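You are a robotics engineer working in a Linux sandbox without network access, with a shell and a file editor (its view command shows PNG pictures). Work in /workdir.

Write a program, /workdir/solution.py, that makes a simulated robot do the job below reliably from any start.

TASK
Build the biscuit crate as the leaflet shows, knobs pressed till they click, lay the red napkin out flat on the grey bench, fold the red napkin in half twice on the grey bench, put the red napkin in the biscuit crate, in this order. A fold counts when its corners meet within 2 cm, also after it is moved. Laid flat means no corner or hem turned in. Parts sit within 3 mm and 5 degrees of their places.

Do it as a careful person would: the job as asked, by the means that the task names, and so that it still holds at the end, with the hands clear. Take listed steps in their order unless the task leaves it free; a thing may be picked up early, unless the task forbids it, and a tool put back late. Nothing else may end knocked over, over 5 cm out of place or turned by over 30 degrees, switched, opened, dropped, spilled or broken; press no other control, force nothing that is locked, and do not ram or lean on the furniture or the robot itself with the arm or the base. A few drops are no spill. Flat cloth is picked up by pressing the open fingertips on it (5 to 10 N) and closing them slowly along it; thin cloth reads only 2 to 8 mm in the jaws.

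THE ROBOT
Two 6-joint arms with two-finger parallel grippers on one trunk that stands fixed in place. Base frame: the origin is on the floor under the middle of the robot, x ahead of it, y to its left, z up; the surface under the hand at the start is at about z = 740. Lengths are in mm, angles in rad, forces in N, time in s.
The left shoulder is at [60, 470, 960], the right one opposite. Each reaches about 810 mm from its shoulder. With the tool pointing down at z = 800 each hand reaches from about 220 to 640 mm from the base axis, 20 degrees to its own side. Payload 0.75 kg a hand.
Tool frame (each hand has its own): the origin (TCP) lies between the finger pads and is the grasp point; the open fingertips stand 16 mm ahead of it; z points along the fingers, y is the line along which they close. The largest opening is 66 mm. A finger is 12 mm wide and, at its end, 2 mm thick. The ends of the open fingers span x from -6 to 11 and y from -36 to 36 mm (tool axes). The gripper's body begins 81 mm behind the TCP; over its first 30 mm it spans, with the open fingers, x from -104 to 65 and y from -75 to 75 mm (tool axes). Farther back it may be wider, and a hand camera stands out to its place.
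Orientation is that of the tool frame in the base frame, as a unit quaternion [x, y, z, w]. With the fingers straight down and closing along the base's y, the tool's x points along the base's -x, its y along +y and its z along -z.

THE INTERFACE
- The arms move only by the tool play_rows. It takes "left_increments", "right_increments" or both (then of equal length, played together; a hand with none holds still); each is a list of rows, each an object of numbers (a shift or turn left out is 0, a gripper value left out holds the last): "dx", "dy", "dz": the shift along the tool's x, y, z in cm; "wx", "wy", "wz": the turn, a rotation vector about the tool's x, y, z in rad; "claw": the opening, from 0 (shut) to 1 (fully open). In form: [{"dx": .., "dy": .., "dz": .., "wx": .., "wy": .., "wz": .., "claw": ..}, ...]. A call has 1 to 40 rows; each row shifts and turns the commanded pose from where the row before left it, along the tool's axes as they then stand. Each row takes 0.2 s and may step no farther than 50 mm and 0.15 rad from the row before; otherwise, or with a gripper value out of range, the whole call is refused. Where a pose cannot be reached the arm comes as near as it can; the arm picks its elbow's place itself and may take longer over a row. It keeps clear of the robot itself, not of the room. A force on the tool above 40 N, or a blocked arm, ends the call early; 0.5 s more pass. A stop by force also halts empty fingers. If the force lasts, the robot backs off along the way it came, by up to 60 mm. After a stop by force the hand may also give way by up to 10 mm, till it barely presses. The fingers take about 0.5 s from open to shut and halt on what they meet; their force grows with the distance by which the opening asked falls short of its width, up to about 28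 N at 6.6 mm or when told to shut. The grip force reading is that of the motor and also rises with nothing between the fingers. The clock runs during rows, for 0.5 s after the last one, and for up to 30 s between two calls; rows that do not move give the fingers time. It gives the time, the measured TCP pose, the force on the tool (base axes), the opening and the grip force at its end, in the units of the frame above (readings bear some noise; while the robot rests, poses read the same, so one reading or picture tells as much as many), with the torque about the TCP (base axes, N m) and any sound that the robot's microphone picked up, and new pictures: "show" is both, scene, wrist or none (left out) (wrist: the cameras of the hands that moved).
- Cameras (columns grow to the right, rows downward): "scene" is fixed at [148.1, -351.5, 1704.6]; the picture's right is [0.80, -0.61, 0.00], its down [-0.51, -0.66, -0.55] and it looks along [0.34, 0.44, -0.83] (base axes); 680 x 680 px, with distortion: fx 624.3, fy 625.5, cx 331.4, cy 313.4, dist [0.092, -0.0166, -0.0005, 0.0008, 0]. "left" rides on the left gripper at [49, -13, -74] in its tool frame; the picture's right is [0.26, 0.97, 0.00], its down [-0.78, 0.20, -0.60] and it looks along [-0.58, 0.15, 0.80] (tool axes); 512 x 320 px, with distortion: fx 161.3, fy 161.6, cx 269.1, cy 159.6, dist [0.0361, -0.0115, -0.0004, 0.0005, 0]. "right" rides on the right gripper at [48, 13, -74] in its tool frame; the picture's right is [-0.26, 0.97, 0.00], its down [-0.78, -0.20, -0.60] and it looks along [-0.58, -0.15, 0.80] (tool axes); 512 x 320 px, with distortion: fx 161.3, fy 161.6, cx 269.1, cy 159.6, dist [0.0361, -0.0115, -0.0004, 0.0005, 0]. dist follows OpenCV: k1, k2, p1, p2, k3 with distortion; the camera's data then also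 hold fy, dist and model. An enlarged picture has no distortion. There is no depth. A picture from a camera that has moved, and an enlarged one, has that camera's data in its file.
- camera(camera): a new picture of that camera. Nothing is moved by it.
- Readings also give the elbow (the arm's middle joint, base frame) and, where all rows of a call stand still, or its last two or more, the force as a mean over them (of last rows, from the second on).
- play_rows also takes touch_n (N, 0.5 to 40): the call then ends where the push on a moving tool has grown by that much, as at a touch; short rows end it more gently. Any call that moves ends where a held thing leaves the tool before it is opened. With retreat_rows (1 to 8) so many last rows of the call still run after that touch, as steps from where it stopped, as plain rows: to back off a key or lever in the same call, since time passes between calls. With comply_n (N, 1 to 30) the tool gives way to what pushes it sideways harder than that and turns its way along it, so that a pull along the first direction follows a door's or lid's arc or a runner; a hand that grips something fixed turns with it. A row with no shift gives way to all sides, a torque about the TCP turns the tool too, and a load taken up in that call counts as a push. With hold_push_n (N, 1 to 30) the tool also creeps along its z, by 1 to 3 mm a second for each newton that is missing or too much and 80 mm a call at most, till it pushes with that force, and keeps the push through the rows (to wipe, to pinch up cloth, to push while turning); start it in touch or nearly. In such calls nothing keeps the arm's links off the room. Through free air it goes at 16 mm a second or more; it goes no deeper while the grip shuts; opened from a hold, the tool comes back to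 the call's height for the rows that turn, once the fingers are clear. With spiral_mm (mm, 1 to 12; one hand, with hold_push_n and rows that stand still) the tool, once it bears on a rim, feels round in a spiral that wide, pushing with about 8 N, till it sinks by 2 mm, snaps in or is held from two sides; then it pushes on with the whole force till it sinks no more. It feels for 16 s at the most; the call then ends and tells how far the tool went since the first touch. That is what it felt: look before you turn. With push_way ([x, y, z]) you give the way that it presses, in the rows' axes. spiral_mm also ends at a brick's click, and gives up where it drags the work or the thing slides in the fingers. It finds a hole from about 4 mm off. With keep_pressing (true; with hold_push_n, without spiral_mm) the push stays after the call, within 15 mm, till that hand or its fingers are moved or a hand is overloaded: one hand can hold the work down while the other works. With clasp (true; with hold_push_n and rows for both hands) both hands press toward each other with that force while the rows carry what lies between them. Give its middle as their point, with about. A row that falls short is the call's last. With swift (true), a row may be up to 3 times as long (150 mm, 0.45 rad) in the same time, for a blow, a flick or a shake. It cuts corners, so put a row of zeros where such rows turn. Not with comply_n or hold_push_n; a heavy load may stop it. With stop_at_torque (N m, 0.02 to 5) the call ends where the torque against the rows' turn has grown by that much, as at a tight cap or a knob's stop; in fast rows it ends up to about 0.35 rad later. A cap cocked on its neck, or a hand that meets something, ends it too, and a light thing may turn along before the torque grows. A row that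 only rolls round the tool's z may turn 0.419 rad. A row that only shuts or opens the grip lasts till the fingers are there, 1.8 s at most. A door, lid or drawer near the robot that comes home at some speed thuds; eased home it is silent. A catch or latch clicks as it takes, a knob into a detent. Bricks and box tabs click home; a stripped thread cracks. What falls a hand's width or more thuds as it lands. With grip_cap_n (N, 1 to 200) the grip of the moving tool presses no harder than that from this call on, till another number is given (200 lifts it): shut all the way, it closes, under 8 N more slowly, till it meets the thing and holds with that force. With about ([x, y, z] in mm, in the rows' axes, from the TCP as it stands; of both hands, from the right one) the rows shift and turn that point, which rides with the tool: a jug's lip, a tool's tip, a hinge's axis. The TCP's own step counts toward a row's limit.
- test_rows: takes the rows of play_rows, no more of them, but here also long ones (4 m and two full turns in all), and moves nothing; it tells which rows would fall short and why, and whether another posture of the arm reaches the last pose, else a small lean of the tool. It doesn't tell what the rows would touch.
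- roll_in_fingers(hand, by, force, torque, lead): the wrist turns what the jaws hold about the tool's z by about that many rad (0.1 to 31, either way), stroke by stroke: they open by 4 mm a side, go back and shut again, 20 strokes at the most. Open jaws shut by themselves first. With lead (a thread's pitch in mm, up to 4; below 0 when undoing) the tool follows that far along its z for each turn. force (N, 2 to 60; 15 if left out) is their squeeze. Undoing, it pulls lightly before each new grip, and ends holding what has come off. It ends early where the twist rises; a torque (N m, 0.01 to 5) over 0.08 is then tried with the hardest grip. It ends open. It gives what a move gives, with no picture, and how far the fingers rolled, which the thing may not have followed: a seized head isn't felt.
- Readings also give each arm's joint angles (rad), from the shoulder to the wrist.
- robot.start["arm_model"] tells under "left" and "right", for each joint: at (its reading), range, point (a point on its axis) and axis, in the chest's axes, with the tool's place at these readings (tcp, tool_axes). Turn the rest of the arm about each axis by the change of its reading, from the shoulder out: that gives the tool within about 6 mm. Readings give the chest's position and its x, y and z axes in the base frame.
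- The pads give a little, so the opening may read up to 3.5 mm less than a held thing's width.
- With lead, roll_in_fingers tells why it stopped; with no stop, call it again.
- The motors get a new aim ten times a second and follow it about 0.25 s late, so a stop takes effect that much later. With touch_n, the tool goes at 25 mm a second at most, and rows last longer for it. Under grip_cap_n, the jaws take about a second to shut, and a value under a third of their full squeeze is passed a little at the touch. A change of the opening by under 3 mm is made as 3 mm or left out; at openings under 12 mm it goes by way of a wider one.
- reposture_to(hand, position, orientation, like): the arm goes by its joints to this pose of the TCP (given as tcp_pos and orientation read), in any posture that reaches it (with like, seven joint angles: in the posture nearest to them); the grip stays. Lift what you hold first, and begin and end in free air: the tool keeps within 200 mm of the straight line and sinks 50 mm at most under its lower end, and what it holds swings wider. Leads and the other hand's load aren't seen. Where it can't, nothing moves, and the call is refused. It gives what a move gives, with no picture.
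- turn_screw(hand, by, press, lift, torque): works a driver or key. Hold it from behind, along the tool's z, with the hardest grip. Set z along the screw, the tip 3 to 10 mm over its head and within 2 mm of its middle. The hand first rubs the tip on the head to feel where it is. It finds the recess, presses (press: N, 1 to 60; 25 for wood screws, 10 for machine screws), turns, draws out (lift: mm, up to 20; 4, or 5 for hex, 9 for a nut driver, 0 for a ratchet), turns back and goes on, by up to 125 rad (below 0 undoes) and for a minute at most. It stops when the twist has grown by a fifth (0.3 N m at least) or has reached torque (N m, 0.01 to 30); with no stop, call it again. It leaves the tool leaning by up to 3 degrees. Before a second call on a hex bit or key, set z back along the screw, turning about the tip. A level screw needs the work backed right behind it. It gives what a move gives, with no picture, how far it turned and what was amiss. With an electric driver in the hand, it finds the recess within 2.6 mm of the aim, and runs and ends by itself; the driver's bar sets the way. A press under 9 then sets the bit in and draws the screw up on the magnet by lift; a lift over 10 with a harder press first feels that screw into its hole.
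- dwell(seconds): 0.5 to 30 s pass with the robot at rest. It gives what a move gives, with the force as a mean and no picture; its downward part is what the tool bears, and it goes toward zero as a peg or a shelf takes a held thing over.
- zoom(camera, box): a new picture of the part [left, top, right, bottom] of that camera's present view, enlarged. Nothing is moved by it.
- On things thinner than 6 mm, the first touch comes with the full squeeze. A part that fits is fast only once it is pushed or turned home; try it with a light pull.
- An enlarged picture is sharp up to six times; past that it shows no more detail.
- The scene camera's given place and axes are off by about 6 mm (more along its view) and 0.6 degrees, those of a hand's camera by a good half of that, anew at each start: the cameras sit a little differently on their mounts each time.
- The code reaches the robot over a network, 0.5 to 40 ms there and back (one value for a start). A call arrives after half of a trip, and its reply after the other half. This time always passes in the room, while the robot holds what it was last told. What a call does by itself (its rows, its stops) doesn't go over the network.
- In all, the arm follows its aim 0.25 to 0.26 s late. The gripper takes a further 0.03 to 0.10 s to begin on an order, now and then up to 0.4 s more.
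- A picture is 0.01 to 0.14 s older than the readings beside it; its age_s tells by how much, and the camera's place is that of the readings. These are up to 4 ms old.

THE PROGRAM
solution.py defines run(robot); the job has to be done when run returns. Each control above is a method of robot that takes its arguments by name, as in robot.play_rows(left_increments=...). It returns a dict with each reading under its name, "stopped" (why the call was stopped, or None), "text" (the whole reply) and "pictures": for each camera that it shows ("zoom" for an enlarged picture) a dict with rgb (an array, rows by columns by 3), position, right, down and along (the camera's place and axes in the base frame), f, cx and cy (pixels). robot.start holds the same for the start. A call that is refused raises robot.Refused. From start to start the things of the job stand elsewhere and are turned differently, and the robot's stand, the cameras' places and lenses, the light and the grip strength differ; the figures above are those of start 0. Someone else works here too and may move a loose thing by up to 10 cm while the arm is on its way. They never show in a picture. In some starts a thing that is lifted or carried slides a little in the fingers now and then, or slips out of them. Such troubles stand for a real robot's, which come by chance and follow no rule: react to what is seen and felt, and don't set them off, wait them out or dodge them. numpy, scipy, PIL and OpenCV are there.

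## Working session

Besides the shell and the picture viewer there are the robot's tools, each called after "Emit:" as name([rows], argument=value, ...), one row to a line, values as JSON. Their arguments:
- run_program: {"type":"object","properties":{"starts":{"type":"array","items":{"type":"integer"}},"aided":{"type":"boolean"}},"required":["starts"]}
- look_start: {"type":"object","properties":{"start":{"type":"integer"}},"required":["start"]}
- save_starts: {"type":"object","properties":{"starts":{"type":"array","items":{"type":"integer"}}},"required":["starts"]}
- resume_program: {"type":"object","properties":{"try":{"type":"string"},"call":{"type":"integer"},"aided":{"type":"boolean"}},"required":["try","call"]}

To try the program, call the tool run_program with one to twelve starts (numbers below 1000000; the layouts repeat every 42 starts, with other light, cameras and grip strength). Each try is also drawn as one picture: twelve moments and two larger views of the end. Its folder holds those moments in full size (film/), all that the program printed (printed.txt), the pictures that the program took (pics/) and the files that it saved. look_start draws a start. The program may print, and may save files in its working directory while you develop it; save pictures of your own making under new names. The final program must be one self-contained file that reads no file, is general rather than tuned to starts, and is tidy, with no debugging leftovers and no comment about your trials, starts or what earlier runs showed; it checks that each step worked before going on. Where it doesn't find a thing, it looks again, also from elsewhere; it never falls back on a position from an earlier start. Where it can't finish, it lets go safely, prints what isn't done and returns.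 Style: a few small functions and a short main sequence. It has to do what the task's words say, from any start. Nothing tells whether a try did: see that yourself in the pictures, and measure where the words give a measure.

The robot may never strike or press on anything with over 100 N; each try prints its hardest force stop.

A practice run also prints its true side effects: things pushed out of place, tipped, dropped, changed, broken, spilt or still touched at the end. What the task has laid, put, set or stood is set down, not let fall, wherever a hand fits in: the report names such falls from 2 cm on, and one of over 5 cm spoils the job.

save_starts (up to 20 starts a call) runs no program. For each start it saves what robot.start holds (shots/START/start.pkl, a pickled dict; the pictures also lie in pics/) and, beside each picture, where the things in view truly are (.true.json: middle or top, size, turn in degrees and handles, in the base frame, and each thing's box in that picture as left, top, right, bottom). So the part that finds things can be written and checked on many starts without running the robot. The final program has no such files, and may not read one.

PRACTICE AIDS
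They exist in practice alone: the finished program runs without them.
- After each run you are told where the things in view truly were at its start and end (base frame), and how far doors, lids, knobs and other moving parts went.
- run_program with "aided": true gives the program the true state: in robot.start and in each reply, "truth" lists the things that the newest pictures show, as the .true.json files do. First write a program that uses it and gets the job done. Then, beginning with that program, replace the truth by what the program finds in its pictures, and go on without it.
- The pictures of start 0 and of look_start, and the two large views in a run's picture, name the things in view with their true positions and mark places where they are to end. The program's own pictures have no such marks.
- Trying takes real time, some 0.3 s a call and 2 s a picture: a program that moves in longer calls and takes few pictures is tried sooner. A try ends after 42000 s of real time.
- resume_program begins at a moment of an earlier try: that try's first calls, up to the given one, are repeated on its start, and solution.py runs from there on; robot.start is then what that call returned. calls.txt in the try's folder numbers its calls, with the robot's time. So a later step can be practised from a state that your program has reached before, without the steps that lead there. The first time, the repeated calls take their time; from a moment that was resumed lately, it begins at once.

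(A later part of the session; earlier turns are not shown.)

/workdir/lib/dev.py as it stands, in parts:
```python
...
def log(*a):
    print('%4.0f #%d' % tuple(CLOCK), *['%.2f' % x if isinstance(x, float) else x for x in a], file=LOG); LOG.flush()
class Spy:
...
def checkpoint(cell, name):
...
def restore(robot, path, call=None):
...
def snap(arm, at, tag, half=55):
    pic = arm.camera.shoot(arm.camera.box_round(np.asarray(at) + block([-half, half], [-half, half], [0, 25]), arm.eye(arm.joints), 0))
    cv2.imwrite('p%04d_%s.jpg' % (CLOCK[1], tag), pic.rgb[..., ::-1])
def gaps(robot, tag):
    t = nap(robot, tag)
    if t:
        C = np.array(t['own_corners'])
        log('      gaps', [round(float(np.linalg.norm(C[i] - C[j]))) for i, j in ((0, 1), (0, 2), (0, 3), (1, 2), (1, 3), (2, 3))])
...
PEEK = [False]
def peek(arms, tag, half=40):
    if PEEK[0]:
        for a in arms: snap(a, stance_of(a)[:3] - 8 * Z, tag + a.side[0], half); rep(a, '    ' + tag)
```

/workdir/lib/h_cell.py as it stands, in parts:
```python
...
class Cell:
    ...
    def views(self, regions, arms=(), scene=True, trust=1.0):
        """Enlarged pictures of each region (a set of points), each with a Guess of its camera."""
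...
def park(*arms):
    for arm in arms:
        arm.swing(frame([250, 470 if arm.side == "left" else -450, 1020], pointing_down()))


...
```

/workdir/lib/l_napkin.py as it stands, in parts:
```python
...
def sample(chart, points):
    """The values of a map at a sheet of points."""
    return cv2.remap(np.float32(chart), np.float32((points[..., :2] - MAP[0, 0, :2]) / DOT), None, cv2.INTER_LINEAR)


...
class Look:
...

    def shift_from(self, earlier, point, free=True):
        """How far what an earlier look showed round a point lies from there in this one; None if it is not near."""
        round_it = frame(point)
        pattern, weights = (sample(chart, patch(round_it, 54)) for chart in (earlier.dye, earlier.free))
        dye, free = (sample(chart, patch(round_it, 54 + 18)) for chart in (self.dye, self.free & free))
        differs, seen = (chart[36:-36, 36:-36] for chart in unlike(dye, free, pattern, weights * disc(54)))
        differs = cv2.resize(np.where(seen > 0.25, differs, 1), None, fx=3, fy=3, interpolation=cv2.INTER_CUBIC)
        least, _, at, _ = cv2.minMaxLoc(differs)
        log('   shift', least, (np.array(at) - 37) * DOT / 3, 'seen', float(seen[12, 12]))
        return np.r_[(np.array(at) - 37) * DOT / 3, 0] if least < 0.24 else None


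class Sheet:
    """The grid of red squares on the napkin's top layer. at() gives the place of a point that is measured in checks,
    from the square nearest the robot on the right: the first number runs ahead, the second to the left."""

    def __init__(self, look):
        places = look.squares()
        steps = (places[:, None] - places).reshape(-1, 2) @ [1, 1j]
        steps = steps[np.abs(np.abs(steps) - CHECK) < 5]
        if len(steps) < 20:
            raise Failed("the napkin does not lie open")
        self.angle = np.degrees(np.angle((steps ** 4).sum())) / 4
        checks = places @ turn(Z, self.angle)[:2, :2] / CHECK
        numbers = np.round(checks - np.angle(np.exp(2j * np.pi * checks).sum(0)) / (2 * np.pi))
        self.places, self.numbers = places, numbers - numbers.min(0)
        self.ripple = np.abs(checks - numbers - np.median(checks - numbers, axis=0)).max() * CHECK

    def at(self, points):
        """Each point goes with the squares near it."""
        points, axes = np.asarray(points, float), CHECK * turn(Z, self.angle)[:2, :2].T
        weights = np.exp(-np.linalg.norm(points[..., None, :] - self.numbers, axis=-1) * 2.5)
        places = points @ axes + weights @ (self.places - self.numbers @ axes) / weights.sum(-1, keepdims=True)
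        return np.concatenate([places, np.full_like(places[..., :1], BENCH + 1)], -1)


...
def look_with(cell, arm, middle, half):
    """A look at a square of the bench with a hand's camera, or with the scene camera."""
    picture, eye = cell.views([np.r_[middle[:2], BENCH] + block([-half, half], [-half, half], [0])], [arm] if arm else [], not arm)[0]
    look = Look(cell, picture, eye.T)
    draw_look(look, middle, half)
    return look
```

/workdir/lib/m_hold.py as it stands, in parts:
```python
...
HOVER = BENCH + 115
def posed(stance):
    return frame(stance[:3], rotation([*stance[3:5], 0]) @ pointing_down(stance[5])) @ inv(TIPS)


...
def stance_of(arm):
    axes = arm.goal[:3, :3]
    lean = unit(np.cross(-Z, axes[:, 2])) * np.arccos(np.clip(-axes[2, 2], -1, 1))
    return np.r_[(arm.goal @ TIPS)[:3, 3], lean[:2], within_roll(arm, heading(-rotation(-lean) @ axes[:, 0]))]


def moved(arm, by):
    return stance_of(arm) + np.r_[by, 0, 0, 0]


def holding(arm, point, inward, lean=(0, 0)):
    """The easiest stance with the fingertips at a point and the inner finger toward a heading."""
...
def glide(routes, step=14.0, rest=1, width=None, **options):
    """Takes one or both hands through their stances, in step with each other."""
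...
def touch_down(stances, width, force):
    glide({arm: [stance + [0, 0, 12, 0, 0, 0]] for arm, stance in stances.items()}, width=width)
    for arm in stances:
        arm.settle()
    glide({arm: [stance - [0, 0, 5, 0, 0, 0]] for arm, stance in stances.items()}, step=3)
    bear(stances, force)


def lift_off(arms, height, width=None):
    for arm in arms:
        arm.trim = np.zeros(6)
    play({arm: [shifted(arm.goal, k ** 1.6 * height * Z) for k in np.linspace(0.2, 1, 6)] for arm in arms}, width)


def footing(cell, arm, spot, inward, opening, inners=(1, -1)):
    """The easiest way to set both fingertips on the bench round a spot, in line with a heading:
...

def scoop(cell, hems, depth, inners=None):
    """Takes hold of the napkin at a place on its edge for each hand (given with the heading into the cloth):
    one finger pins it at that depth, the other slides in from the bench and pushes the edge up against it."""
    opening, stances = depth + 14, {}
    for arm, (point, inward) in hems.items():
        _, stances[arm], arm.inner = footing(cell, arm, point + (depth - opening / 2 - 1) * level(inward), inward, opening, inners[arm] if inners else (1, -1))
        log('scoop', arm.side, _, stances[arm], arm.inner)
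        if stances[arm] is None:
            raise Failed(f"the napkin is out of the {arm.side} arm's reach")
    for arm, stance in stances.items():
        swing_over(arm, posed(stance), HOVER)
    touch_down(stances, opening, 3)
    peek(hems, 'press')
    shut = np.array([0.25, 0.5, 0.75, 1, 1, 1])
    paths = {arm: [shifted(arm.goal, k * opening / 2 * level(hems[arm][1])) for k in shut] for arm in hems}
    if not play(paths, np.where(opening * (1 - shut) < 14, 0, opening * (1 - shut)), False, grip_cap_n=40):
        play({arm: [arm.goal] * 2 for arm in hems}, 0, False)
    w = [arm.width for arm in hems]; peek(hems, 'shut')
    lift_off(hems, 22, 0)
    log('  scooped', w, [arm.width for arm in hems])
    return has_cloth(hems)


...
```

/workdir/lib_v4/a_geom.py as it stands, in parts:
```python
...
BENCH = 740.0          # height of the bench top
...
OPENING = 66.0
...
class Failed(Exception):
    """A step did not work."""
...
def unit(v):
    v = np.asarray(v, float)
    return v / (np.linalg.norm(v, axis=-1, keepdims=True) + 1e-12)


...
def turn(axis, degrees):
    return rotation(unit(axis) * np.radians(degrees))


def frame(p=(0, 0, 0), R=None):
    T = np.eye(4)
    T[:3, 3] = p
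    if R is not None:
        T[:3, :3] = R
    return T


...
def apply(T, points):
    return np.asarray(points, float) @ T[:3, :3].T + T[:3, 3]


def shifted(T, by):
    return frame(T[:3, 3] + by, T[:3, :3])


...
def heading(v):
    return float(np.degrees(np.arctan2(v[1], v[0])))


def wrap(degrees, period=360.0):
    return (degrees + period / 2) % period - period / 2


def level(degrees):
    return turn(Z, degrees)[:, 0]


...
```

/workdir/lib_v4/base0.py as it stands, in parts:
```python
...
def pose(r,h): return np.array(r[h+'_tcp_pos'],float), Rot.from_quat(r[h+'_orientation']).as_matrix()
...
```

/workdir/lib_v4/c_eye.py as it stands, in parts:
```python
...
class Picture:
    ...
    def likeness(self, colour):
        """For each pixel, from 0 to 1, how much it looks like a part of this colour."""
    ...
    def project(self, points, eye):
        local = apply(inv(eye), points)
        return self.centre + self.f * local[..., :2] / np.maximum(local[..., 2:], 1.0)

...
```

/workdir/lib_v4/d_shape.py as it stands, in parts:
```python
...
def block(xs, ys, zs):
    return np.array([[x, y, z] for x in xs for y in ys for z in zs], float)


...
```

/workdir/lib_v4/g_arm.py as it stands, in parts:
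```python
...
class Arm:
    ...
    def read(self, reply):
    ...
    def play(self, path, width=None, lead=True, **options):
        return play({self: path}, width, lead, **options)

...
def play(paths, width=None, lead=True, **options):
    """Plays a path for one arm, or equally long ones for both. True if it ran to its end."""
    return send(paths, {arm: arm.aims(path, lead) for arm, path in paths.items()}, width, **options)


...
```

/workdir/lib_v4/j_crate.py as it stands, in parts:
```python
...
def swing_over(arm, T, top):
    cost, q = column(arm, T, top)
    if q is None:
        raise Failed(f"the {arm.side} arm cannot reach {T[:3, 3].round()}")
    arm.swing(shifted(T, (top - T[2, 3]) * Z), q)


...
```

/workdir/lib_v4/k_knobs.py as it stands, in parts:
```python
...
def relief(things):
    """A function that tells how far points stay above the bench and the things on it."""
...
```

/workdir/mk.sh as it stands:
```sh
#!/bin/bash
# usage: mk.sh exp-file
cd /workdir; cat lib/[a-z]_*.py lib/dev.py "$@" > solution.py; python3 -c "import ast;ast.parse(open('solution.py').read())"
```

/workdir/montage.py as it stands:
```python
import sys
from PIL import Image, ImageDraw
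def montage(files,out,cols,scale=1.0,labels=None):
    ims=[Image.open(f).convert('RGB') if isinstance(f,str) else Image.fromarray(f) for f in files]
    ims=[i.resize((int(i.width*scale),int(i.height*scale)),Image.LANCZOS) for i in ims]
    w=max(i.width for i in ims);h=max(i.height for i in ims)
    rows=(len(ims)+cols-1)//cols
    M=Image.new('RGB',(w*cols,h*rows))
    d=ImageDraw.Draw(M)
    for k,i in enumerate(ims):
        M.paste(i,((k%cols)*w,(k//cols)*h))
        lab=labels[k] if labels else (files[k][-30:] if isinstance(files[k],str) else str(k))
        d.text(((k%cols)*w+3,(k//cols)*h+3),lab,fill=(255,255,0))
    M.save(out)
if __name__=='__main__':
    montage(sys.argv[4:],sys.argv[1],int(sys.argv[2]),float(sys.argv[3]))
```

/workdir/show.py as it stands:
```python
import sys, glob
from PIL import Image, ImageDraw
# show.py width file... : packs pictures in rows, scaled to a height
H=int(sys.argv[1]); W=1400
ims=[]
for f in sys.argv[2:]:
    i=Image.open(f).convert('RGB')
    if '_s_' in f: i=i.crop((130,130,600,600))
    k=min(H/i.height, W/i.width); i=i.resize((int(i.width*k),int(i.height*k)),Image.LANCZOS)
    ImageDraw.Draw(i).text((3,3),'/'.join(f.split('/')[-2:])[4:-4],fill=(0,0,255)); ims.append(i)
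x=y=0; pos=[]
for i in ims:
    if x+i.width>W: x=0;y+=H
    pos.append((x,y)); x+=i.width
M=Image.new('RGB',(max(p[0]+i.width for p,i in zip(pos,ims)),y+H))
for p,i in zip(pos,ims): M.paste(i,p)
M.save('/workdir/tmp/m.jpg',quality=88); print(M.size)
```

Emit:
resume_program(try="034_start3", call=414, aided=true)

```text
start 3: the program crashed; ended at 630 s after 28 calls; force stops 0; side effects: napkin is still touched; picture: runs/036_start3/film.png
truly, at the start (base frame, mm): crate base middle [493.0, 64.0, 779.0], turned -78.0 degrees; green fir side middle [475.0, 405.0, 773.0], turned 0.0 degrees; red star side middle [475.0, 370.0, 773.0], turned 0.0 degrees; cream arched side middle [475.0, 335.0, 784.0], turned 0.0 degrees; green fir side middle [475.0, 300.0, 773.0], turned 0.0 degrees; handle rail middle [475.0, 486.0, 781.0], turned 0.0 degrees; handle rail middle [475.0, 443.0, 781.0], turned 0.0 degrees; red corner knob middle [303.0, 489.0, 759.0], turned -78.0 degrees; red corner knob middle [277.0, 421.0, 752.0], turned 149.0 degrees; red corner knob middle [320.0, 347.0, 759.0], turned -102.0 degrees; red corner knob middle [268.0, 248.0, 750.0], turned -119.0 degrees; red napkin middle [428.0, -245.0, 756.0], its own corners [[388.0, -284.0, 741.0], [329.0, -239.0, 754.0], [415.0, -145.0, 741.0], [532.0, -329.0, 741.0]], 35% lying open; grey bench top [645.0, 30.0, 740.0], turned 90.0 degrees; biscuit crate top [493.0, 64.0, 749.0], turned -78.0 degrees; crate parts board middle [450.0, 390.0, 750.0], turned -90.0 degrees
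truly, at the end (base frame, mm): crate base middle [366.0, -367.0, 779.0], turned -87.0 degrees; green fir side middle [475.0, 405.0, 773.0], turned 0.0 degrees; red star side middle [475.0, 370.0, 773.0], turned 0.0 degrees; cream arched side middle [475.0, 335.0, 784.0], turned 0.0 degrees; green fir side middle [475.0, 300.0, 773.0], turned 0.0 degrees; handle rail middle [475.0, 486.0, 781.0], turned 0.0 degrees; handle rail middle [475.0, 443.0, 781.0], turned 0.0 degrees; red corner knob middle [303.0, 489.0, 759.0], turned -78.0 degrees; red corner knob middle [277.0, 421.0, 752.0], turned 149.0 degrees; red corner knob middle [320.0, 347.0, 759.0], turned -102.0 degrees; red corner knob middle [268.0, 248.0, 750.0], turned -119.0 degrees; red napkin middle [487.0, 46.0, 745.0], its own corners [[587.0, 203.0, 744.0], [579.0, -125.0, 751.0], [342.0, -5.0, 741.0], [564.0, 197.0, 753.0]], 57% lying open; grey bench top [645.0, 30.0, 740.0], turned 90.0 degrees; crate parts board middle [450.0, 390.0, 750.0], turned -90.0 degrees; biscuit crate leaflet middle [806.0, 117.0, 873.0], turned -82.0 degrees
Traceback (most recent call last):
  File "solution.py", line 1680, in run
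    release({a: heading(m[1] - m[0]) for a, m in moves.items()})
    ~~~~~~~^^^^^^^^^^^^^^^^^^^^^^^^^^^^^^^^^^^^^^^^^^^^^^^^^^^^^
  File "solution.py", line 1550, in release
    glide({arm: [moved(arm, (opening + 20) * level(way))] for arm, way in ways.items()}, step=7, rest=0)
    ~~~~~^^^^^^^^^^^^^^^^^^^^^^^^^^^^^^^^^^^^^^^^^^^^^^^^^^^^^^^^^^^^^^^^^^^^^^^^^^^^^^^^^^^^^^^^^^^^^^^
  File "solution.py", line 1479, in glide
    return play({arm: [posed(s) for s in path[1:] + path[-1:] * rest] for arm, path in paths.items()}, width, **options)
  File "solution.py", line 655, in play
    return send(paths, {arm: arm.aims(path, lead) for arm, path in paths.items()}, width, **options)
                             ~~~~~~~~^^^^^^^^^^^^
  File "solution.py", line 575, in aims
    raise Failed(f"the {self.side} arm cannot reach {path[-1][:3, 3].round()}")
<run_path>.Failed: the left arm cannot reach [614. 177. 761.]
```

```bash
cd /workdir; cat > last.sh <<'EOF'
#!/bin/bash
# last.sh height [dir]
cd /workdir; d=${2:-$(ls -d runs/*|tail -1)}; cat $d/log.txt | cut -c1-220; python3 show.py $1 $(ls $d/[pv]0*.jpg | sort -t/ -k3.2)
EOF
chmod +x last.sh; ./last.sh 220
```

```text
 602 #419    NAP flat [[591, 199, 742], [593, -128, 751], [283, -135, 741], [267, 185, 741]] 0.95 753.00
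 602 #419       gaps [327, 454, 324, 310, 452, 320]
 602 #419    flat: ripple 4.76 differs 0.08 0.42 at [443.5 198.6 741. ]
 602 #419 corners None
 602 #419 64 2.34 [7. 7.]
 602 #419 [[ 277.1 -131.5  741. ]
 [ 599.1 -124.1  741. ]] [[260.2 165.5 741. ]
 [588.4 178.7 741. ]]
 602 #419 scoop right 0.06 [ 282.1 -131.4  742.    -0.    -0.    91.3] -1
 602 #419 scoop left 0.06 [265.2 165.7 742.   -0.   -0.  -87.7] 1
 614 #427     press r p [ 282.6 -126.8  755.6] err [ 0.6  0.9 -0.1] [ 0.2 -0.4  0.1] F [ 0.2 -0.3  9.9] w 39.80
 614 #428     press l p [266.  160.1 757.7] err [ 0.6 -1.8  0.1] [-0.4 -0.4 -0.2] F [-0.8  1.4  7.5] w 39.80
 616 #430     shut r p [ 298.6 -127.3  755.5] err [-3.4 -0.1 -0.2] [ 0.1 -0.1  0.4] F [-7.7 -5.8  8.5] w 1.10
 616 #431     shut l p [281.  162.5 757.7] err [-4.3 -0.3  0.2] [ 0.1  0.1 -0.5] F [-5.7  4.8 10.3] w 10.50
 618 #432    STOP play_rows stopped in row 4 (right hand): the held thing left the tool; the commanded pose is now the measured one
 618 #432   scooped [1.1, 10.5] [0.6, 1.9]
 623 #436    NAP top [[586, 201, 742], [589, -124, 751], [295, -51, 741], [423, 190, 871]] 0.71 877.00
 623 #436       gaps [325, 385, 208, 303, 375, 302]
 628 #438    NAP over [[594, 202, 742], [587, -124, 751], [339, -8, 741], [561, 196, 756]] 0.59 772.00
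 628 #438       gaps [326, 330, 36, 274, 321, 302]
 628 #439  l p [558.9 178.1 765.1] err [-1.2  2.8 -5.8] [ 0.6  0.3 -0. ] F [-13.2   7.2   4. ] w 1.90
 628 #440  r p [ 566.8 -125.4  764.2] err [-1.5 -1.3 -6. ] [-0.4  0.5 -0. ] F [3.4 2.4 3.9] w 0.60
 628 #440 CHECKPOINT over
(1144, 880)
```

View /workdir/tmp/m.jpg

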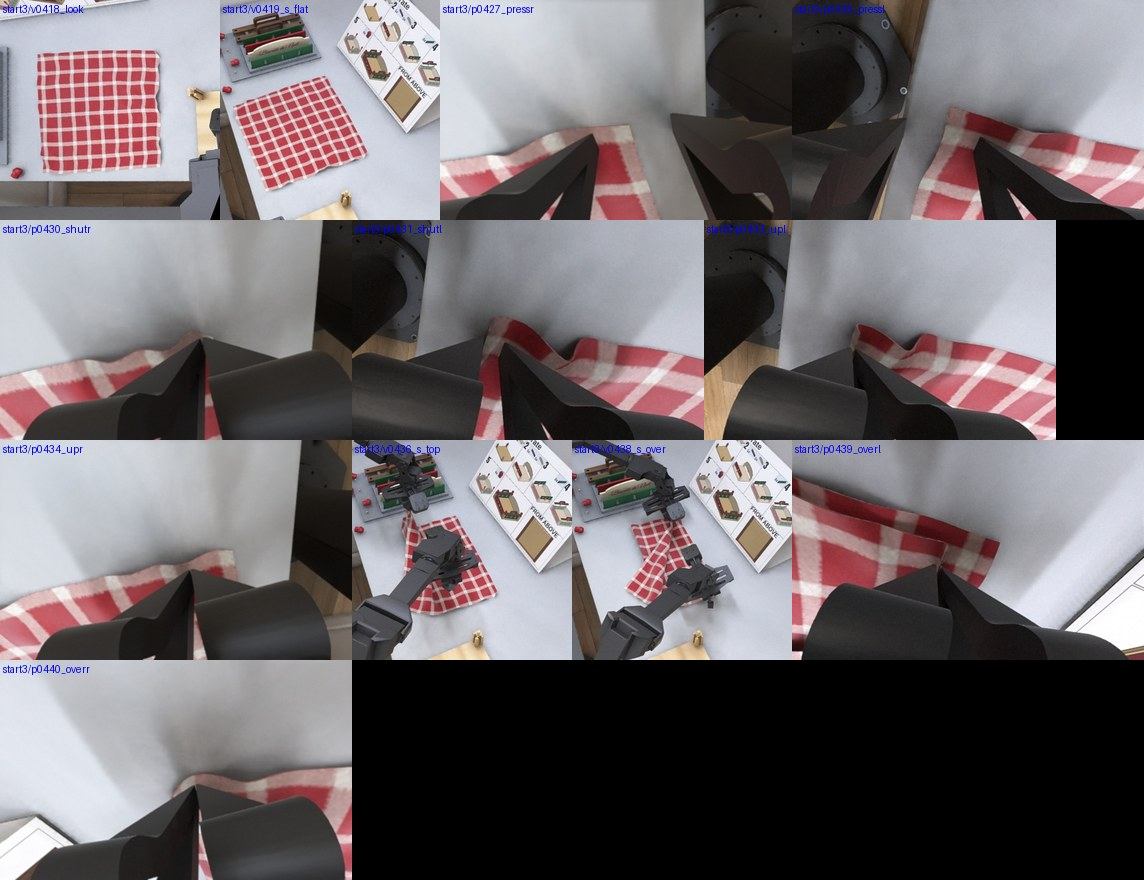

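```bash
cd /workdir; ls runs/033_start3/*.jpg runs/034_start3/*.jpg | tr '\n' ' '; grep -E "SCOOP|STOP" runs/034_start3/log.txt; python3 show.py 340 runs/034_start3/p0*.jpg runs/036_start3/p0431* runs/036_start3/p0433*
```

```text
runs/033_start3/p0378_ashut.jpg runs/033_start3/p0380_aup.jpg runs/033_start3/p0388_aafter.jpg runs/033_start3/p0398_bshut.jpg runs/033_start3/p0400_bup.jpg runs/033_start3/p0408_bafter.jpg runs/033_start3/p0418_cshut.jpg runs/033_start3/p0420_cup.jpg runs/033_start3/p0428_cafter.jpg runs/033_start3/v0381_s_a.jpg runs/033_start3/v0389_s_a.jpg runs/033_start3/v0401_s_b.jpg runs/033_start3/v0409_s_b.jpg runs/033_start3/v0421_s_c.jpg runs/033_start3/v0429_s_c.jpg runs/034_start3/p0352_d16_0l.jpg runs/034_start3/p0353_d16_0r.jpg runs/034_start3/p0368_d22_1l.jpg runs/034_start3/p0369_d22_1r.jpg runs/034_start3/p0384_d28_2l.jpg runs/034_start3/p0385_d28_2r.jpg runs/034_start3/p0400_d22_3l.jpg runs/034_start3/p0401_d22_3r.jpg runs/034_start3/v0342_s_flat.jpg runs/034_start3/v0354_s_up.jpg runs/034_start3/v0370_s_up.jpg runs/034_start3/v0386_s_up.jpg runs/034_start3/v0402_s_up.jpg runs/034_start3/v0414_look.jpg  528 #351 SCOOP d16_0 30 3 [6.8, 1.8] [1.3, 1.8] [array([527., 169., 770.]), array([ 545., -125.,  772.])]
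 547 #367 SCOOP d22_1 36 3 [2.5, 7.6] [1.6, 1.6] [array([445., 154., 770.]), array([ 462., -125.,  769.])]
 566 #383 SCOOP d28_2 42 3 [2.2, 1.9] [2.2, 1.9] [array([365., 140., 771.]), array([ 383., -124.,  770.])]
 585 #399 SCOOP d22_3 36 3 [2.1, 0.0] [2.1, 0.0] [array([285., 137., 772.]), array([ 306., -136.,  769.])]
(1088, 1700)
```

View /workdir/tmp/m.jpg

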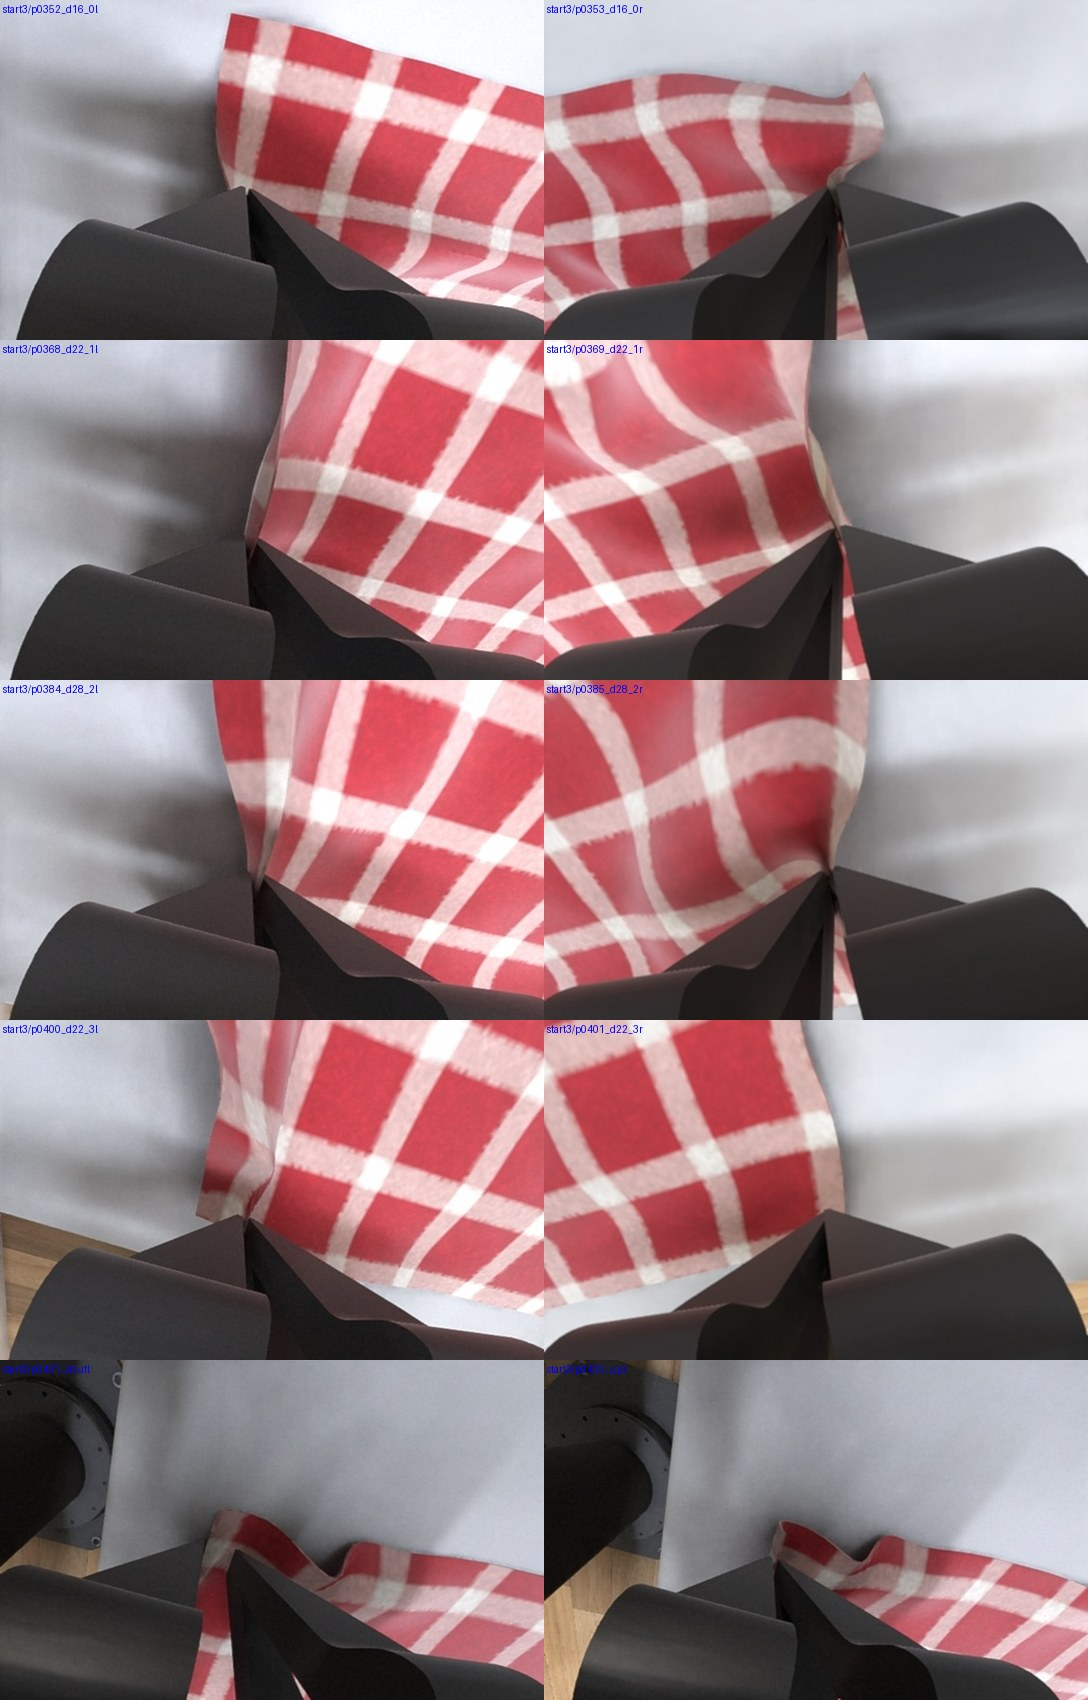

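```bash
cd /workdir; cat > exp/ft.py <<'EOF'


def survey_cloth(cell, middle=(440, 0), half=260):
    park(*[a for a in cell.arms if abs(a.goal[1, 3]) < 440 or a.goal[2, 3] < 1000])
    return look_with(cell, None, np.array(middle, float), half)


def edge_near(cell, arm, point, inward):
    picture, eye = cell.views([point + block([-60, 60], [-60, 60], [0])], [arm], False)[0]
    steps = np.arange(-30, 31.0)
    at = picture.project(apply(frame(point, turn(Z, inward)), np.stack(np.meshgrid(steps, np.arange(-9, 10), [0]), -1)[:, :, 0]), eye.T)
    cloth = cv2.remap(picture.likeness("pink"), np.float32(at - 0.5), None, cv2.INTER_LINEAR).mean(0) > 0.3
    return point + steps[np.argmax(np.convolve(cloth, np.ones(4), 'valid') == 4)] * level(inward)


def trial(cell, hems, depth, force, tilt, travel=0.5, rows=4, out=14, tag='', cap=40, pics=True):
    opening, stances = depth + out, {}
    place = lambda arm, point, inward, inners: footing(cell, arm, point + (depth - opening / 2 - 1) * level(inward), inward, opening, inners)
    for arm, (point, inward) in hems.items():
        _, stances[arm], arm.inner = place(arm, point, inward, [1 if arm.side == 'right' else -1])
        if arm.goal[2, 3] > 900: swing_over(arm, posed(stances[arm]), HOVER)
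    glide({a: [s + [0, 0, 55, 0, 0, 0]] for a, s in stances.items()}, 20, 2, width=opening)
    for arm, (point, inward) in hems.items():
        e = edge_near(cell, arm, point, inward); 
        stances[arm] = place(arm, e, inward, [arm.inner])[1]
        stances[arm][3:5] += np.radians(tilt) * np.cross(Z, level(inward))[:2]
        stances[arm][2] += abs(np.radians(tilt)) * opening / 2
        hems[arm] = e, inward
    touch_down(stances, opening, force)
    z0 = [a.pose[2, 3] for a in hems]
    shut = np.r_[np.linspace(1 / rows, 1, rows), 1, 1]
    paths = {arm: [shifted(arm.goal, k * opening * travel * level(hems[arm][1])) for k in shut] for arm in hems}
    if not play(paths, np.where(opening * (1 - shut) < 14, 0, opening * (1 - shut)), False, grip_cap_n=cap):
        play({arm: [arm.goal] * 2 for arm in hems}, 0, False)
    w = [arm.width for arm in hems]; z1 = [a.pose[2, 3] for a in hems]
    lift_off(hems, 25, 0)
    log('TRIAL', tag, 'd', depth, 'F', force, 'tilt', tilt, 'travel', travel, 'rows', rows, w, [arm.width for arm in hems], np.array(z0), np.array(z1), [a.force[2] for a in hems])
    if pics:
        for a in hems: snap(a, stance_of(a)[:3] - 12 * Z, '%s_d%d_F%d_t%d%s' % (tag, depth, force, tilt, a.side[0]), 34)
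    glide({arm: [moved(arm, (BENCH + 5 - stance_of(arm)[2]) * Z)] for arm in hems}, step=6)
    play({a: [shifted(a.goal, -k * 17 * level(h[1])) for k in (0.5, 1, 1)] for a, h in hems.items()}, [17, 34, 34])
    glide({a: [moved(a, -25 * level(h[1]))] for a, h in hems.items()}, 7, 0)
    lift_off(hems, 45)
    return hems
EOF
cat > exp/f2.py <<'EOF'


def run(robot):
    robot = Spy(robot)
    cell = restore(robot, '/workdir/runs/026_start3/flat.pkl', 414); L, R = cell.arms
    cell.room_over = relief(cell.things)
    A = np.array
    ys = {L: 182, R: -137}
    tests = [(24, 3, 0), (24, 3, 2), (24, 3, -2), (24, 8, 0), (24, 8, 2), (24, 8, -2), (34, 3, 2), (34, 3, 0), (34, 3, -2), (24, 3, 4), (24, 3, 1), (24, 3, -1)]
    for n, (d, f, t) in enumerate(tests):
        x = (320, 440, 520, 380, 480, 350)[n % 6]
        hems = trial(cell, {L: (A([x, ys[L], 741.]), -88), R: (A([x, ys[R], 741.]), 91)}, d, f, t, tag=str(n))
        ys = {a: h[0][1] for a, h in hems.items()}
    gaps(robot, 'end')
EOF
./mk.sh exp/ft.py exp/f2.py; python3 -c "
exec(open('load.py').read())
s=np.r_[0,0,0,np.radians(10)*np.cross(Z,level(0))[:2],-90]
T=posed(s); print(apply(T,[[0,20,16],[0,-20,16]]))"
```

```text
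[[ 19.7   -3.75  -3.47]
 [-19.7   -3.75   3.47]]
```

Emit:
resume_program(try="034_start3", call=414, aided=true)

```text
start 3: the program ran to its end; ended at 824 s after 196 calls; force stops 0; side effects: none; picture: runs/037_start3/film.png
truly, at the start (base frame, mm): crate base middle [493.0, 64.0, 779.0], turned -78.0 degrees; green fir side middle [475.0, 405.0, 773.0], turned 0.0 degrees; red star side middle [475.0, 370.0, 773.0], turned 0.0 degrees; cream arched side middle [475.0, 335.0, 784.0], turned 0.0 degrees; green fir side middle [475.0, 300.0, 773.0], turned 0.0 degrees; handle rail middle [475.0, 486.0, 781.0], turned 0.0 degrees; handle rail middle [475.0, 443.0, 781.0], turned 0.0 degrees; red corner knob middle [303.0, 489.0, 759.0], turned -78.0 degrees; red corner knob middle [277.0, 421.0, 752.0], turned 149.0 degrees; red corner knob middle [320.0, 347.0, 759.0], turned -102.0 degrees; red corner knob middle [268.0, 248.0, 750.0], turned -119.0 degrees; red napkin middle [428.0, -245.0, 756.0], its own corners [[388.0, -284.0, 741.0], [329.0, -239.0, 754.0], [415.0, -145.0, 741.0], [532.0, -329.0, 741.0]], 35% lying open; grey bench top [645.0, 30.0, 740.0], turned 90.0 degrees; biscuit crate top [493.0, 64.0, 749.0], turned -78.0 degrees; crate parts board middle [450.0, 390.0, 750.0], turned -90.0 degrees
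truly, at the end (base frame, mm): crate base middle [366.0, -367.0, 779.0], turned -87.0 degrees; green fir side middle [475.0, 405.0, 773.0], turned 0.0 degrees; red star side middle [475.0, 370.0, 773.0], turned 0.0 degrees; cream arched side middle [475.0, 335.0, 784.0], turned 0.0 degrees; green fir side middle [475.0, 300.0, 773.0], turned 0.0 degrees; handle rail middle [475.0, 486.0, 781.0], turned 0.0 degrees; handle rail middle [475.0, 443.0, 781.0], turned 0.0 degrees; red corner knob middle [303.0, 489.0, 759.0], turned -78.0 degrees; red corner knob middle [277.0, 421.0, 752.0], turned 149.0 degrees; red corner knob middle [320.0, 347.0, 759.0], turned -102.0 degrees; red corner knob middle [268.0, 248.0, 750.0], turned -119.0 degrees; red napkin middle [438.0, 10.0, 742.0], its own corners [[581.0, 194.0, 741.0], [600.0, -128.0, 750.0], [288.0, -168.0, 746.0], [272.0, 155.0, 747.0]], 93% lying open; grey bench top [645.0, 30.0, 740.0], turned 90.0 degrees; biscuit crate top [366.0, -367.0, 749.0], turned -87.0 degrees; crate parts board middle [450.0, 390.0, 750.0], turned -90.0 degrees; biscuit crate leaflet middle [806.0, 117.0, 873.0], turned -82.0 degrees
```

```bash
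cd /workdir; ./last.sh 145
```

```text
 614 #427 TRIAL 0 d 24 F 3 tilt 0 travel 0.50 rows 4 [3.9, 1.8] [1.8, 1.8] [757.1 755.6] [757.4 755.7] [np.float64(-6.6), np.float64(-5.9)]
 633 #443 TRIAL 1 d 24 F 3 tilt 2 travel 0.50 rows 4 [1.6, 1.8] [1.6, 1.8] [756.9 756.5] [756.5 755.9] [np.float64(-5.8), np.float64(-5.7)]
 651 #459 TRIAL 2 d 24 F 3 tilt -2 travel 0.50 rows 4 [2.2, 1.6] [1.6, 1.6] [755.1 756.6] [755.7 757.6] [np.float64(-5.8), np.float64(-5.8)]
 670 #475    STOP play_rows stopped in row 4 (left hand): the held thing left the tool; the commanded pose is now the measured one
 670 #475 TRIAL 3 d 24 F 8 tilt 0 travel 0.50 rows 4 [0.0, 0.9] [0.0, 0.1] [756.5 755.7] [757.  755.5] [np.float64(-0.6), np.float64(-0.8)]
 688 #491 TRIAL 4 d 24 F 8 tilt 2 travel 0.50 rows 4 [9.9, 1.6] [1.8, 1.6] [756.6 756.8] [756.6 756.2] [np.float64(-5.5), np.float64(-5.6)]
 707 #507    STOP play_rows stopped in row 5 (left hand): the held thing left the tool; the commanded pose is now the measured one
 707 #507 TRIAL 5 d 24 F 8 tilt -2 travel 0.50 rows 4 [6.8, 1.6] [0.0, 1.6] [756.6 754.9] [757.1 755.5] [np.float64(-0.3), np.float64(-0.2)]
 724 #523 TRIAL 6 d 34 F 3 tilt 2 travel 0.50 rows 4 [2.9, 1.8] [1.6, 1.8] [758.3 756.4] [758.8 755.6] [np.float64(-5.6), np.float64(-5.9)]
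 743 #539 TRIAL 7 d 34 F 3 tilt 0 travel 0.50 rows 4 [1.8, 5.5] [1.8, 1.8] [755.9 755.5] [756.5 756.3] [np.float64(-5.8), np.float64(-5.8)]
 761 #555 TRIAL 8 d 34 F 3 tilt -2 travel 0.50 rows 4 [1.5, 1.8] [1.5, 1.8] [755.9 756.2] [756.4 756.9] [np.float64(-5.6), np.float64(-6.1)]
 780 #571 TRIAL 9 d 24 F 3 tilt 4 travel 0.50 rows 4 [0.0, 0.0] [0.0, 0.0] [758.3 756.9] [757.1 755.7] [np.float64(-6.5), np.float64(-5.6)]
 799 #587 TRIAL 10 d 24 F 3 tilt 1 travel 0.50 rows 4 [7.3, 2.5] [1.6, 1.8] [756.  756.2] [758.4 755.4] [np.float64(-6.3), np.float64(-5.7)]
 817 #603 TRIAL 11 d 24 F 3 tilt -1 travel 0.50 rows 4 [7.6, 3.4] [1.9, 1.8] [756.6 754.8] [758.7 755.6] [np.float64(-6.1), np.float64(-6.7)]
 824 #610    NAP end [[581, 194, 741], [600, -128, 750], [288, -168, 746], [272, 155, 747]] 0.93 756.00
 824 #610       gaps [323, 466, 312, 315, 433, 323]
(1392, 725)
```

View /workdir/tmp/m.jpg

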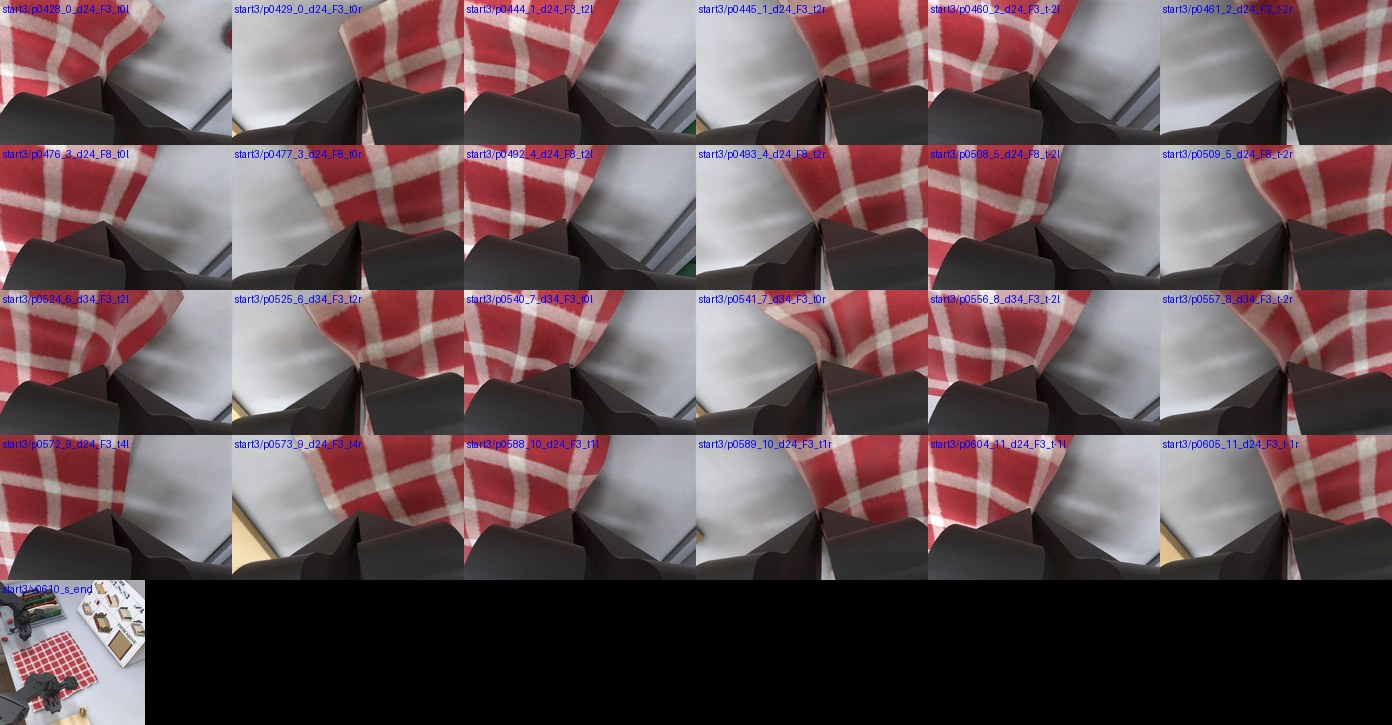

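```bash
cd /workdir; python3 - <<'EOF'
s=open('lib/l_napkin.py').read()
a=s.index("    def shift_from(self"); b=s.index("class Sheet:")
s=s[:a]+'''    def edge(self, point, inward):
        """Where the napkin begins along a line through a point; None if it does not begin near there."""
        steps = np.arange(-36, 37.0)
        line_up = apply(frame(point, turn(Z, inward)), np.stack(np.meshgrid(steps, np.arange(-9, 10), [0]), -1)[:, :, 0])
        cloth = (2 * (sample(self.dye, line_up).mean(0) > 0.15) - 1) * (sample(self.free, line_up).mean(0) > 0.5)
        at = np.argmin(np.cumsum(cloth))
        if 8 <= at < len(steps) - 9 and cloth[at - 8:at].mean() < -0.5 < 0.5 < cloth[at + 1:at + 9].mean():
            return point + (steps[at] + 0.5) * level(inward)

    def box(self):
        """The four corners of the napkin as it lies: near right, far right, far left, near left."""
        points = np.c_[cv2.boxPoints(cv2.minAreaRect(np.float32(self.points[:, :2]))), [BENCH + 1] * 4]
        points = points[[np.argmax(points @ level(wrap(heading(points[1] - points[0]), 90) + a)) for a in (-135, -45, 45, 135)]]
        corners = points.copy()
        for i, side in itertools.product(range(4), (-1, 1)):
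            along, across = (unit(points[(i + k) % 4] - points[i]) for k in (side, -side))
            found = self.edge(points[i] + 30 * along + 8 * across, heading(across))
            corners[i] += 0 if found is None else (found - points[i]) @ across * across
        return corners


'''+s[b:]
open('lib/l_napkin.py','w').write(s)
s=open('lib/m_hold.py').read()
a=s.index("def scoop(")
s=s[:a]+'''def shut_along(ways, opening):
    """Shuts the fingers of each hand while the hand goes along a heading, so that the finger ahead stays where it is."""
    shut = np.array([0.25, 0.5, 0.75, 1, 1, 1, 1])
    paths = {arm: [shifted(arm.goal, k * opening / 2 * level(way)) for k in shut] for arm, way in ways.items()}
    if not play(paths, np.where(opening * (1 - shut) < 14, 0, opening * (1 - shut)), False, grip_cap_n=40):
        play({arm: [arm.goal] * 2 for arm in ways}, 0, False)


def scoop(cell, hems, depth=25, inners=None):
    """Takes the napkin by a place on its edge for each hand (given with the heading into the cloth): one finger pins it,
    the other slides in from the bench and pushes the edge up against the first. Gives how deep each hand holds it, or None."""
    def plan(arm, inners):
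        point, inward = hems[arm]
        cost, stance, arm.inner = footing(cell, arm, point + (depth / 2 - 8) * level(inward), inward, depth + 14, inners)
        log('  plan', arm.side, cost, stance, arm.inner)
        if stance is None:
            raise Failed(f"the napkin is out of the {arm.side} arm's reach")
        return stance

    hems, depths = dict(hems), {}
    for arm, stance in [(arm, plan(arm, [inners[arm]] if inners else (1, -1))) for arm in hems]:
        swing_over(arm, posed(stance), HOVER)
    for depth in (depth, depth + 5, depth + 10):
        empty = [arm for arm in hems if arm not in depths]
        glide({arm: [plan(arm, [arm.inner]) + [0, 0, 55, 0, 0, 0]] for arm in empty}, 20, 2, OPENING)
        for arm in empty:
            found = look_with(cell, arm, hems[arm][0], 60).edge(*hems[arm])
            log('  edge', arm.side, hems[arm], found)
            if found is None:
                return None
            hems[arm] = found, hems[arm][1]
        touch_down({arm: plan(arm, [arm.inner]) for arm in empty}, depth + 14, 3)
        peek(empty, 'press')
        shut_along({arm: hems[arm][1] for arm in empty}, depth + 14)
        w = [arm.width for arm in empty]
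        lift_off(empty, 22, 0)
        log('  scooped', depth, w, [arm.width for arm in empty]); peek(empty, 'up')
        depths.update({arm: depth for arm in empty if arm.width > 1})
        if len(depths) == len(hems):
            return depths


def has_cloth(arms):
    return all(arm.width > 0.5 for arm in arms)


def release(ways, height=5, opening=34):
    """Sets the held edge down, opens the fingers, and strokes off it toward a heading for each hand."""
    glide({arm: [moved(arm, (BENCH + height - stance_of(arm)[2]) * Z)] for arm in ways}, step=6)
    play({arm: [arm.goal] * 4 for arm in ways}, opening)
    peek(ways, 'open')
    glide({arm: [moved(arm, (opening + 20) * level(way))] for arm, way in ways.items()}, step=7, rest=0)
    lift_off(ways, HOVER - BENCH - 15)
'''
open('lib/m_hold.py','w').write(s)
EOF
cat > exp/ft.py <<'EOF'


def survey_cloth(cell, middle=(440, 0), half=260):
    park(*[a for a in cell.arms if abs(a.goal[1, 3]) < 440 or a.goal[2, 3] < 1000])
    return look_with(cell, None, np.array(middle, float), half)


def arc(arm, a, b, depth, tip=0.6):
    way = heading(b - a); a, b = a + depth * level(way), b - depth * level(way)
    s = np.linalg.norm(b - a) / 2
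    back = np.cross(Z, level(way))[:2]
    return [holding(arm, a + (b - a) * k + z * s * Z, way, tip * max(2 * k - 1, 0) * back) for k, z in ((0.08, 0.35), (0.25, 0.72), (0.5, 0.92), (0.75, 0.72), (0.93, 0.35), (1, 0.12))]
EOF
cat > exp/f1.py <<'EOF'


def run(robot):
    robot = Spy(robot)
    cell = restore(robot, '/workdir/runs/026_start3/flat.pkl', 414); L, R = cell.arms
    cell.room_over = relief(cell.things)
    look = survey_cloth(cell); gaps(robot, 'flat')
    C = look.box(); log('corners', C.ravel())
    moves = {R: C[[1, 0]] + 16 * unit(C[[2, 3]] - C[[1, 0]]), L: C[[2, 3]] + 16 * unit(C[[1, 0]] - C[[2, 3]])}
    PEEK[0] = True
    depths = scoop(cell, {a: (m[0], heading(m[1] - m[0])) for a, m in moves.items()}, 25, {L: -1, R: 1})
    if not depths: return
    routes = {a: arc(a, *m, depths[a]) for a, m in moves.items()}
    glide({a: r[:3] for a, r in routes.items()}, 10); gaps(robot, 'top')
    glide({a: r[3:] for a, r in routes.items()}, 10); gaps(robot, 'over')
    peek(cell.arms, 'over', 50)
    checkpoint(cell, 'over')
    release({a: heading(m[1] - m[0]) for a, m in moves.items()}, 8)
    for a, m in moves.items(): snap(a, m[1], 'done' + a.side[0], 45)
    look = survey_cloth(cell); gaps(robot, 'fold1'); log(look.box().ravel())
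    checkpoint(cell, 'fold1')
EOF
./mk.sh exp/ft.py exp/f1.py
```

```text
(no output)
```

Emit:
resume_program(try="034_start3", call=414, aided=true)

```text
start 3: the program crashed; ended at 603 s after 5 calls; force stops 0; side effects: none; picture: runs/038_start3/film.png
truly, at the start (base frame, mm): crate base middle [493.0, 64.0, 779.0], turned -78.0 degrees; green fir side middle [475.0, 405.0, 773.0], turned 0.0 degrees; red star side middle [475.0, 370.0, 773.0], turned 0.0 degrees; cream arched side middle [475.0, 335.0, 784.0], turned 0.0 degrees; green fir side middle [475.0, 300.0, 773.0], turned 0.0 degrees; handle rail middle [475.0, 486.0, 781.0], turned 0.0 degrees; handle rail middle [475.0, 443.0, 781.0], turned 0.0 degrees; red corner knob middle [303.0, 489.0, 759.0], turned -78.0 degrees; red corner knob middle [277.0, 421.0, 752.0], turned 149.0 degrees; red corner knob middle [320.0, 347.0, 759.0], turned -102.0 degrees; red corner knob middle [268.0, 248.0, 750.0], turned -119.0 degrees; red napkin middle [428.0, -245.0, 756.0], its own corners [[388.0, -284.0, 741.0], [329.0, -239.0, 754.0], [415.0, -145.0, 741.0], [532.0, -329.0, 741.0]], 35% lying open; grey bench top [645.0, 30.0, 740.0], turned 90.0 degrees; biscuit crate top [493.0, 64.0, 749.0], turned -78.0 degrees; crate parts board middle [450.0, 390.0, 750.0], turned -90.0 degrees
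truly, at the end (base frame, mm): crate base middle [366.0, -367.0, 779.0], turned -87.0 degrees; green fir side middle [475.0, 405.0, 773.0], turned 0.0 degrees; red star side middle [475.0, 370.0, 773.0], turned 0.0 degrees; cream arched side middle [475.0, 335.0, 784.0], turned 0.0 degrees; green fir side middle [475.0, 300.0, 773.0], turned 0.0 degrees; handle rail middle [475.0, 486.0, 781.0], turned 0.0 degrees; handle rail middle [475.0, 443.0, 781.0], turned 0.0 degrees; red corner knob middle [303.0, 489.0, 759.0], turned -78.0 degrees; red corner knob middle [277.0, 421.0, 752.0], turned 149.0 degrees; red corner knob middle [320.0, 347.0, 759.0], turned -102.0 degrees; red corner knob middle [268.0, 248.0, 750.0], turned -119.0 degrees; red napkin middle [435.0, 28.0, 741.0], its own corners [[591.0, 199.0, 742.0], [593.0, -128.0, 751.0], [283.0, -135.0, 741.0], [267.0, 185.0, 741.0]], 95% lying open; grey bench top [645.0, 30.0, 740.0], turned 90.0 degrees; biscuit crate top [366.0, -367.0, 749.0], turned -87.0 degrees; crate parts board middle [450.0, 390.0, 750.0], turned -90.0 degrees
Traceback (most recent call last):
  File "solution.py", line 1700, in run
    depths = scoop(cell, {a: (m[0], heading(m[1] - m[0])) for a, m in moves.items()}, 25, {L: -1, R: 1})
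  File "solution.py", line 1548, in scoop
    for arm, stance in [(arm, plan(arm, [inners[arm]] if inners else (1, -1))) for arm in hems]:
                              ~~~~^^^^^^^^^^^^^^^^^^^^^^^^^^^^^^^^^^^^^^^^^^^
  File "solution.py", line 1544, in plan
    raise Failed(f"the napkin is out of the {arm.side} arm's reach")
<run_path>.Failed: the napkin is out of the right arm's reach
```

```bash
cd /workdir; ./last.sh 215
```

```text
 602 #419    NAP flat [[591, 199, 742], [593, -128, 751], [283, -135, 741], [267, 185, 741]] 0.95 753.00
 602 #419       gaps [327, 454, 324, 310, 452, 320]
 602 #419 corners [ 283.8 -140.8  741.   604.9 -134.3  741.   595.7  201.5  741.   265.   183.5  741. ]
 602 #419   plan right inf None 0
(430, 215)
```

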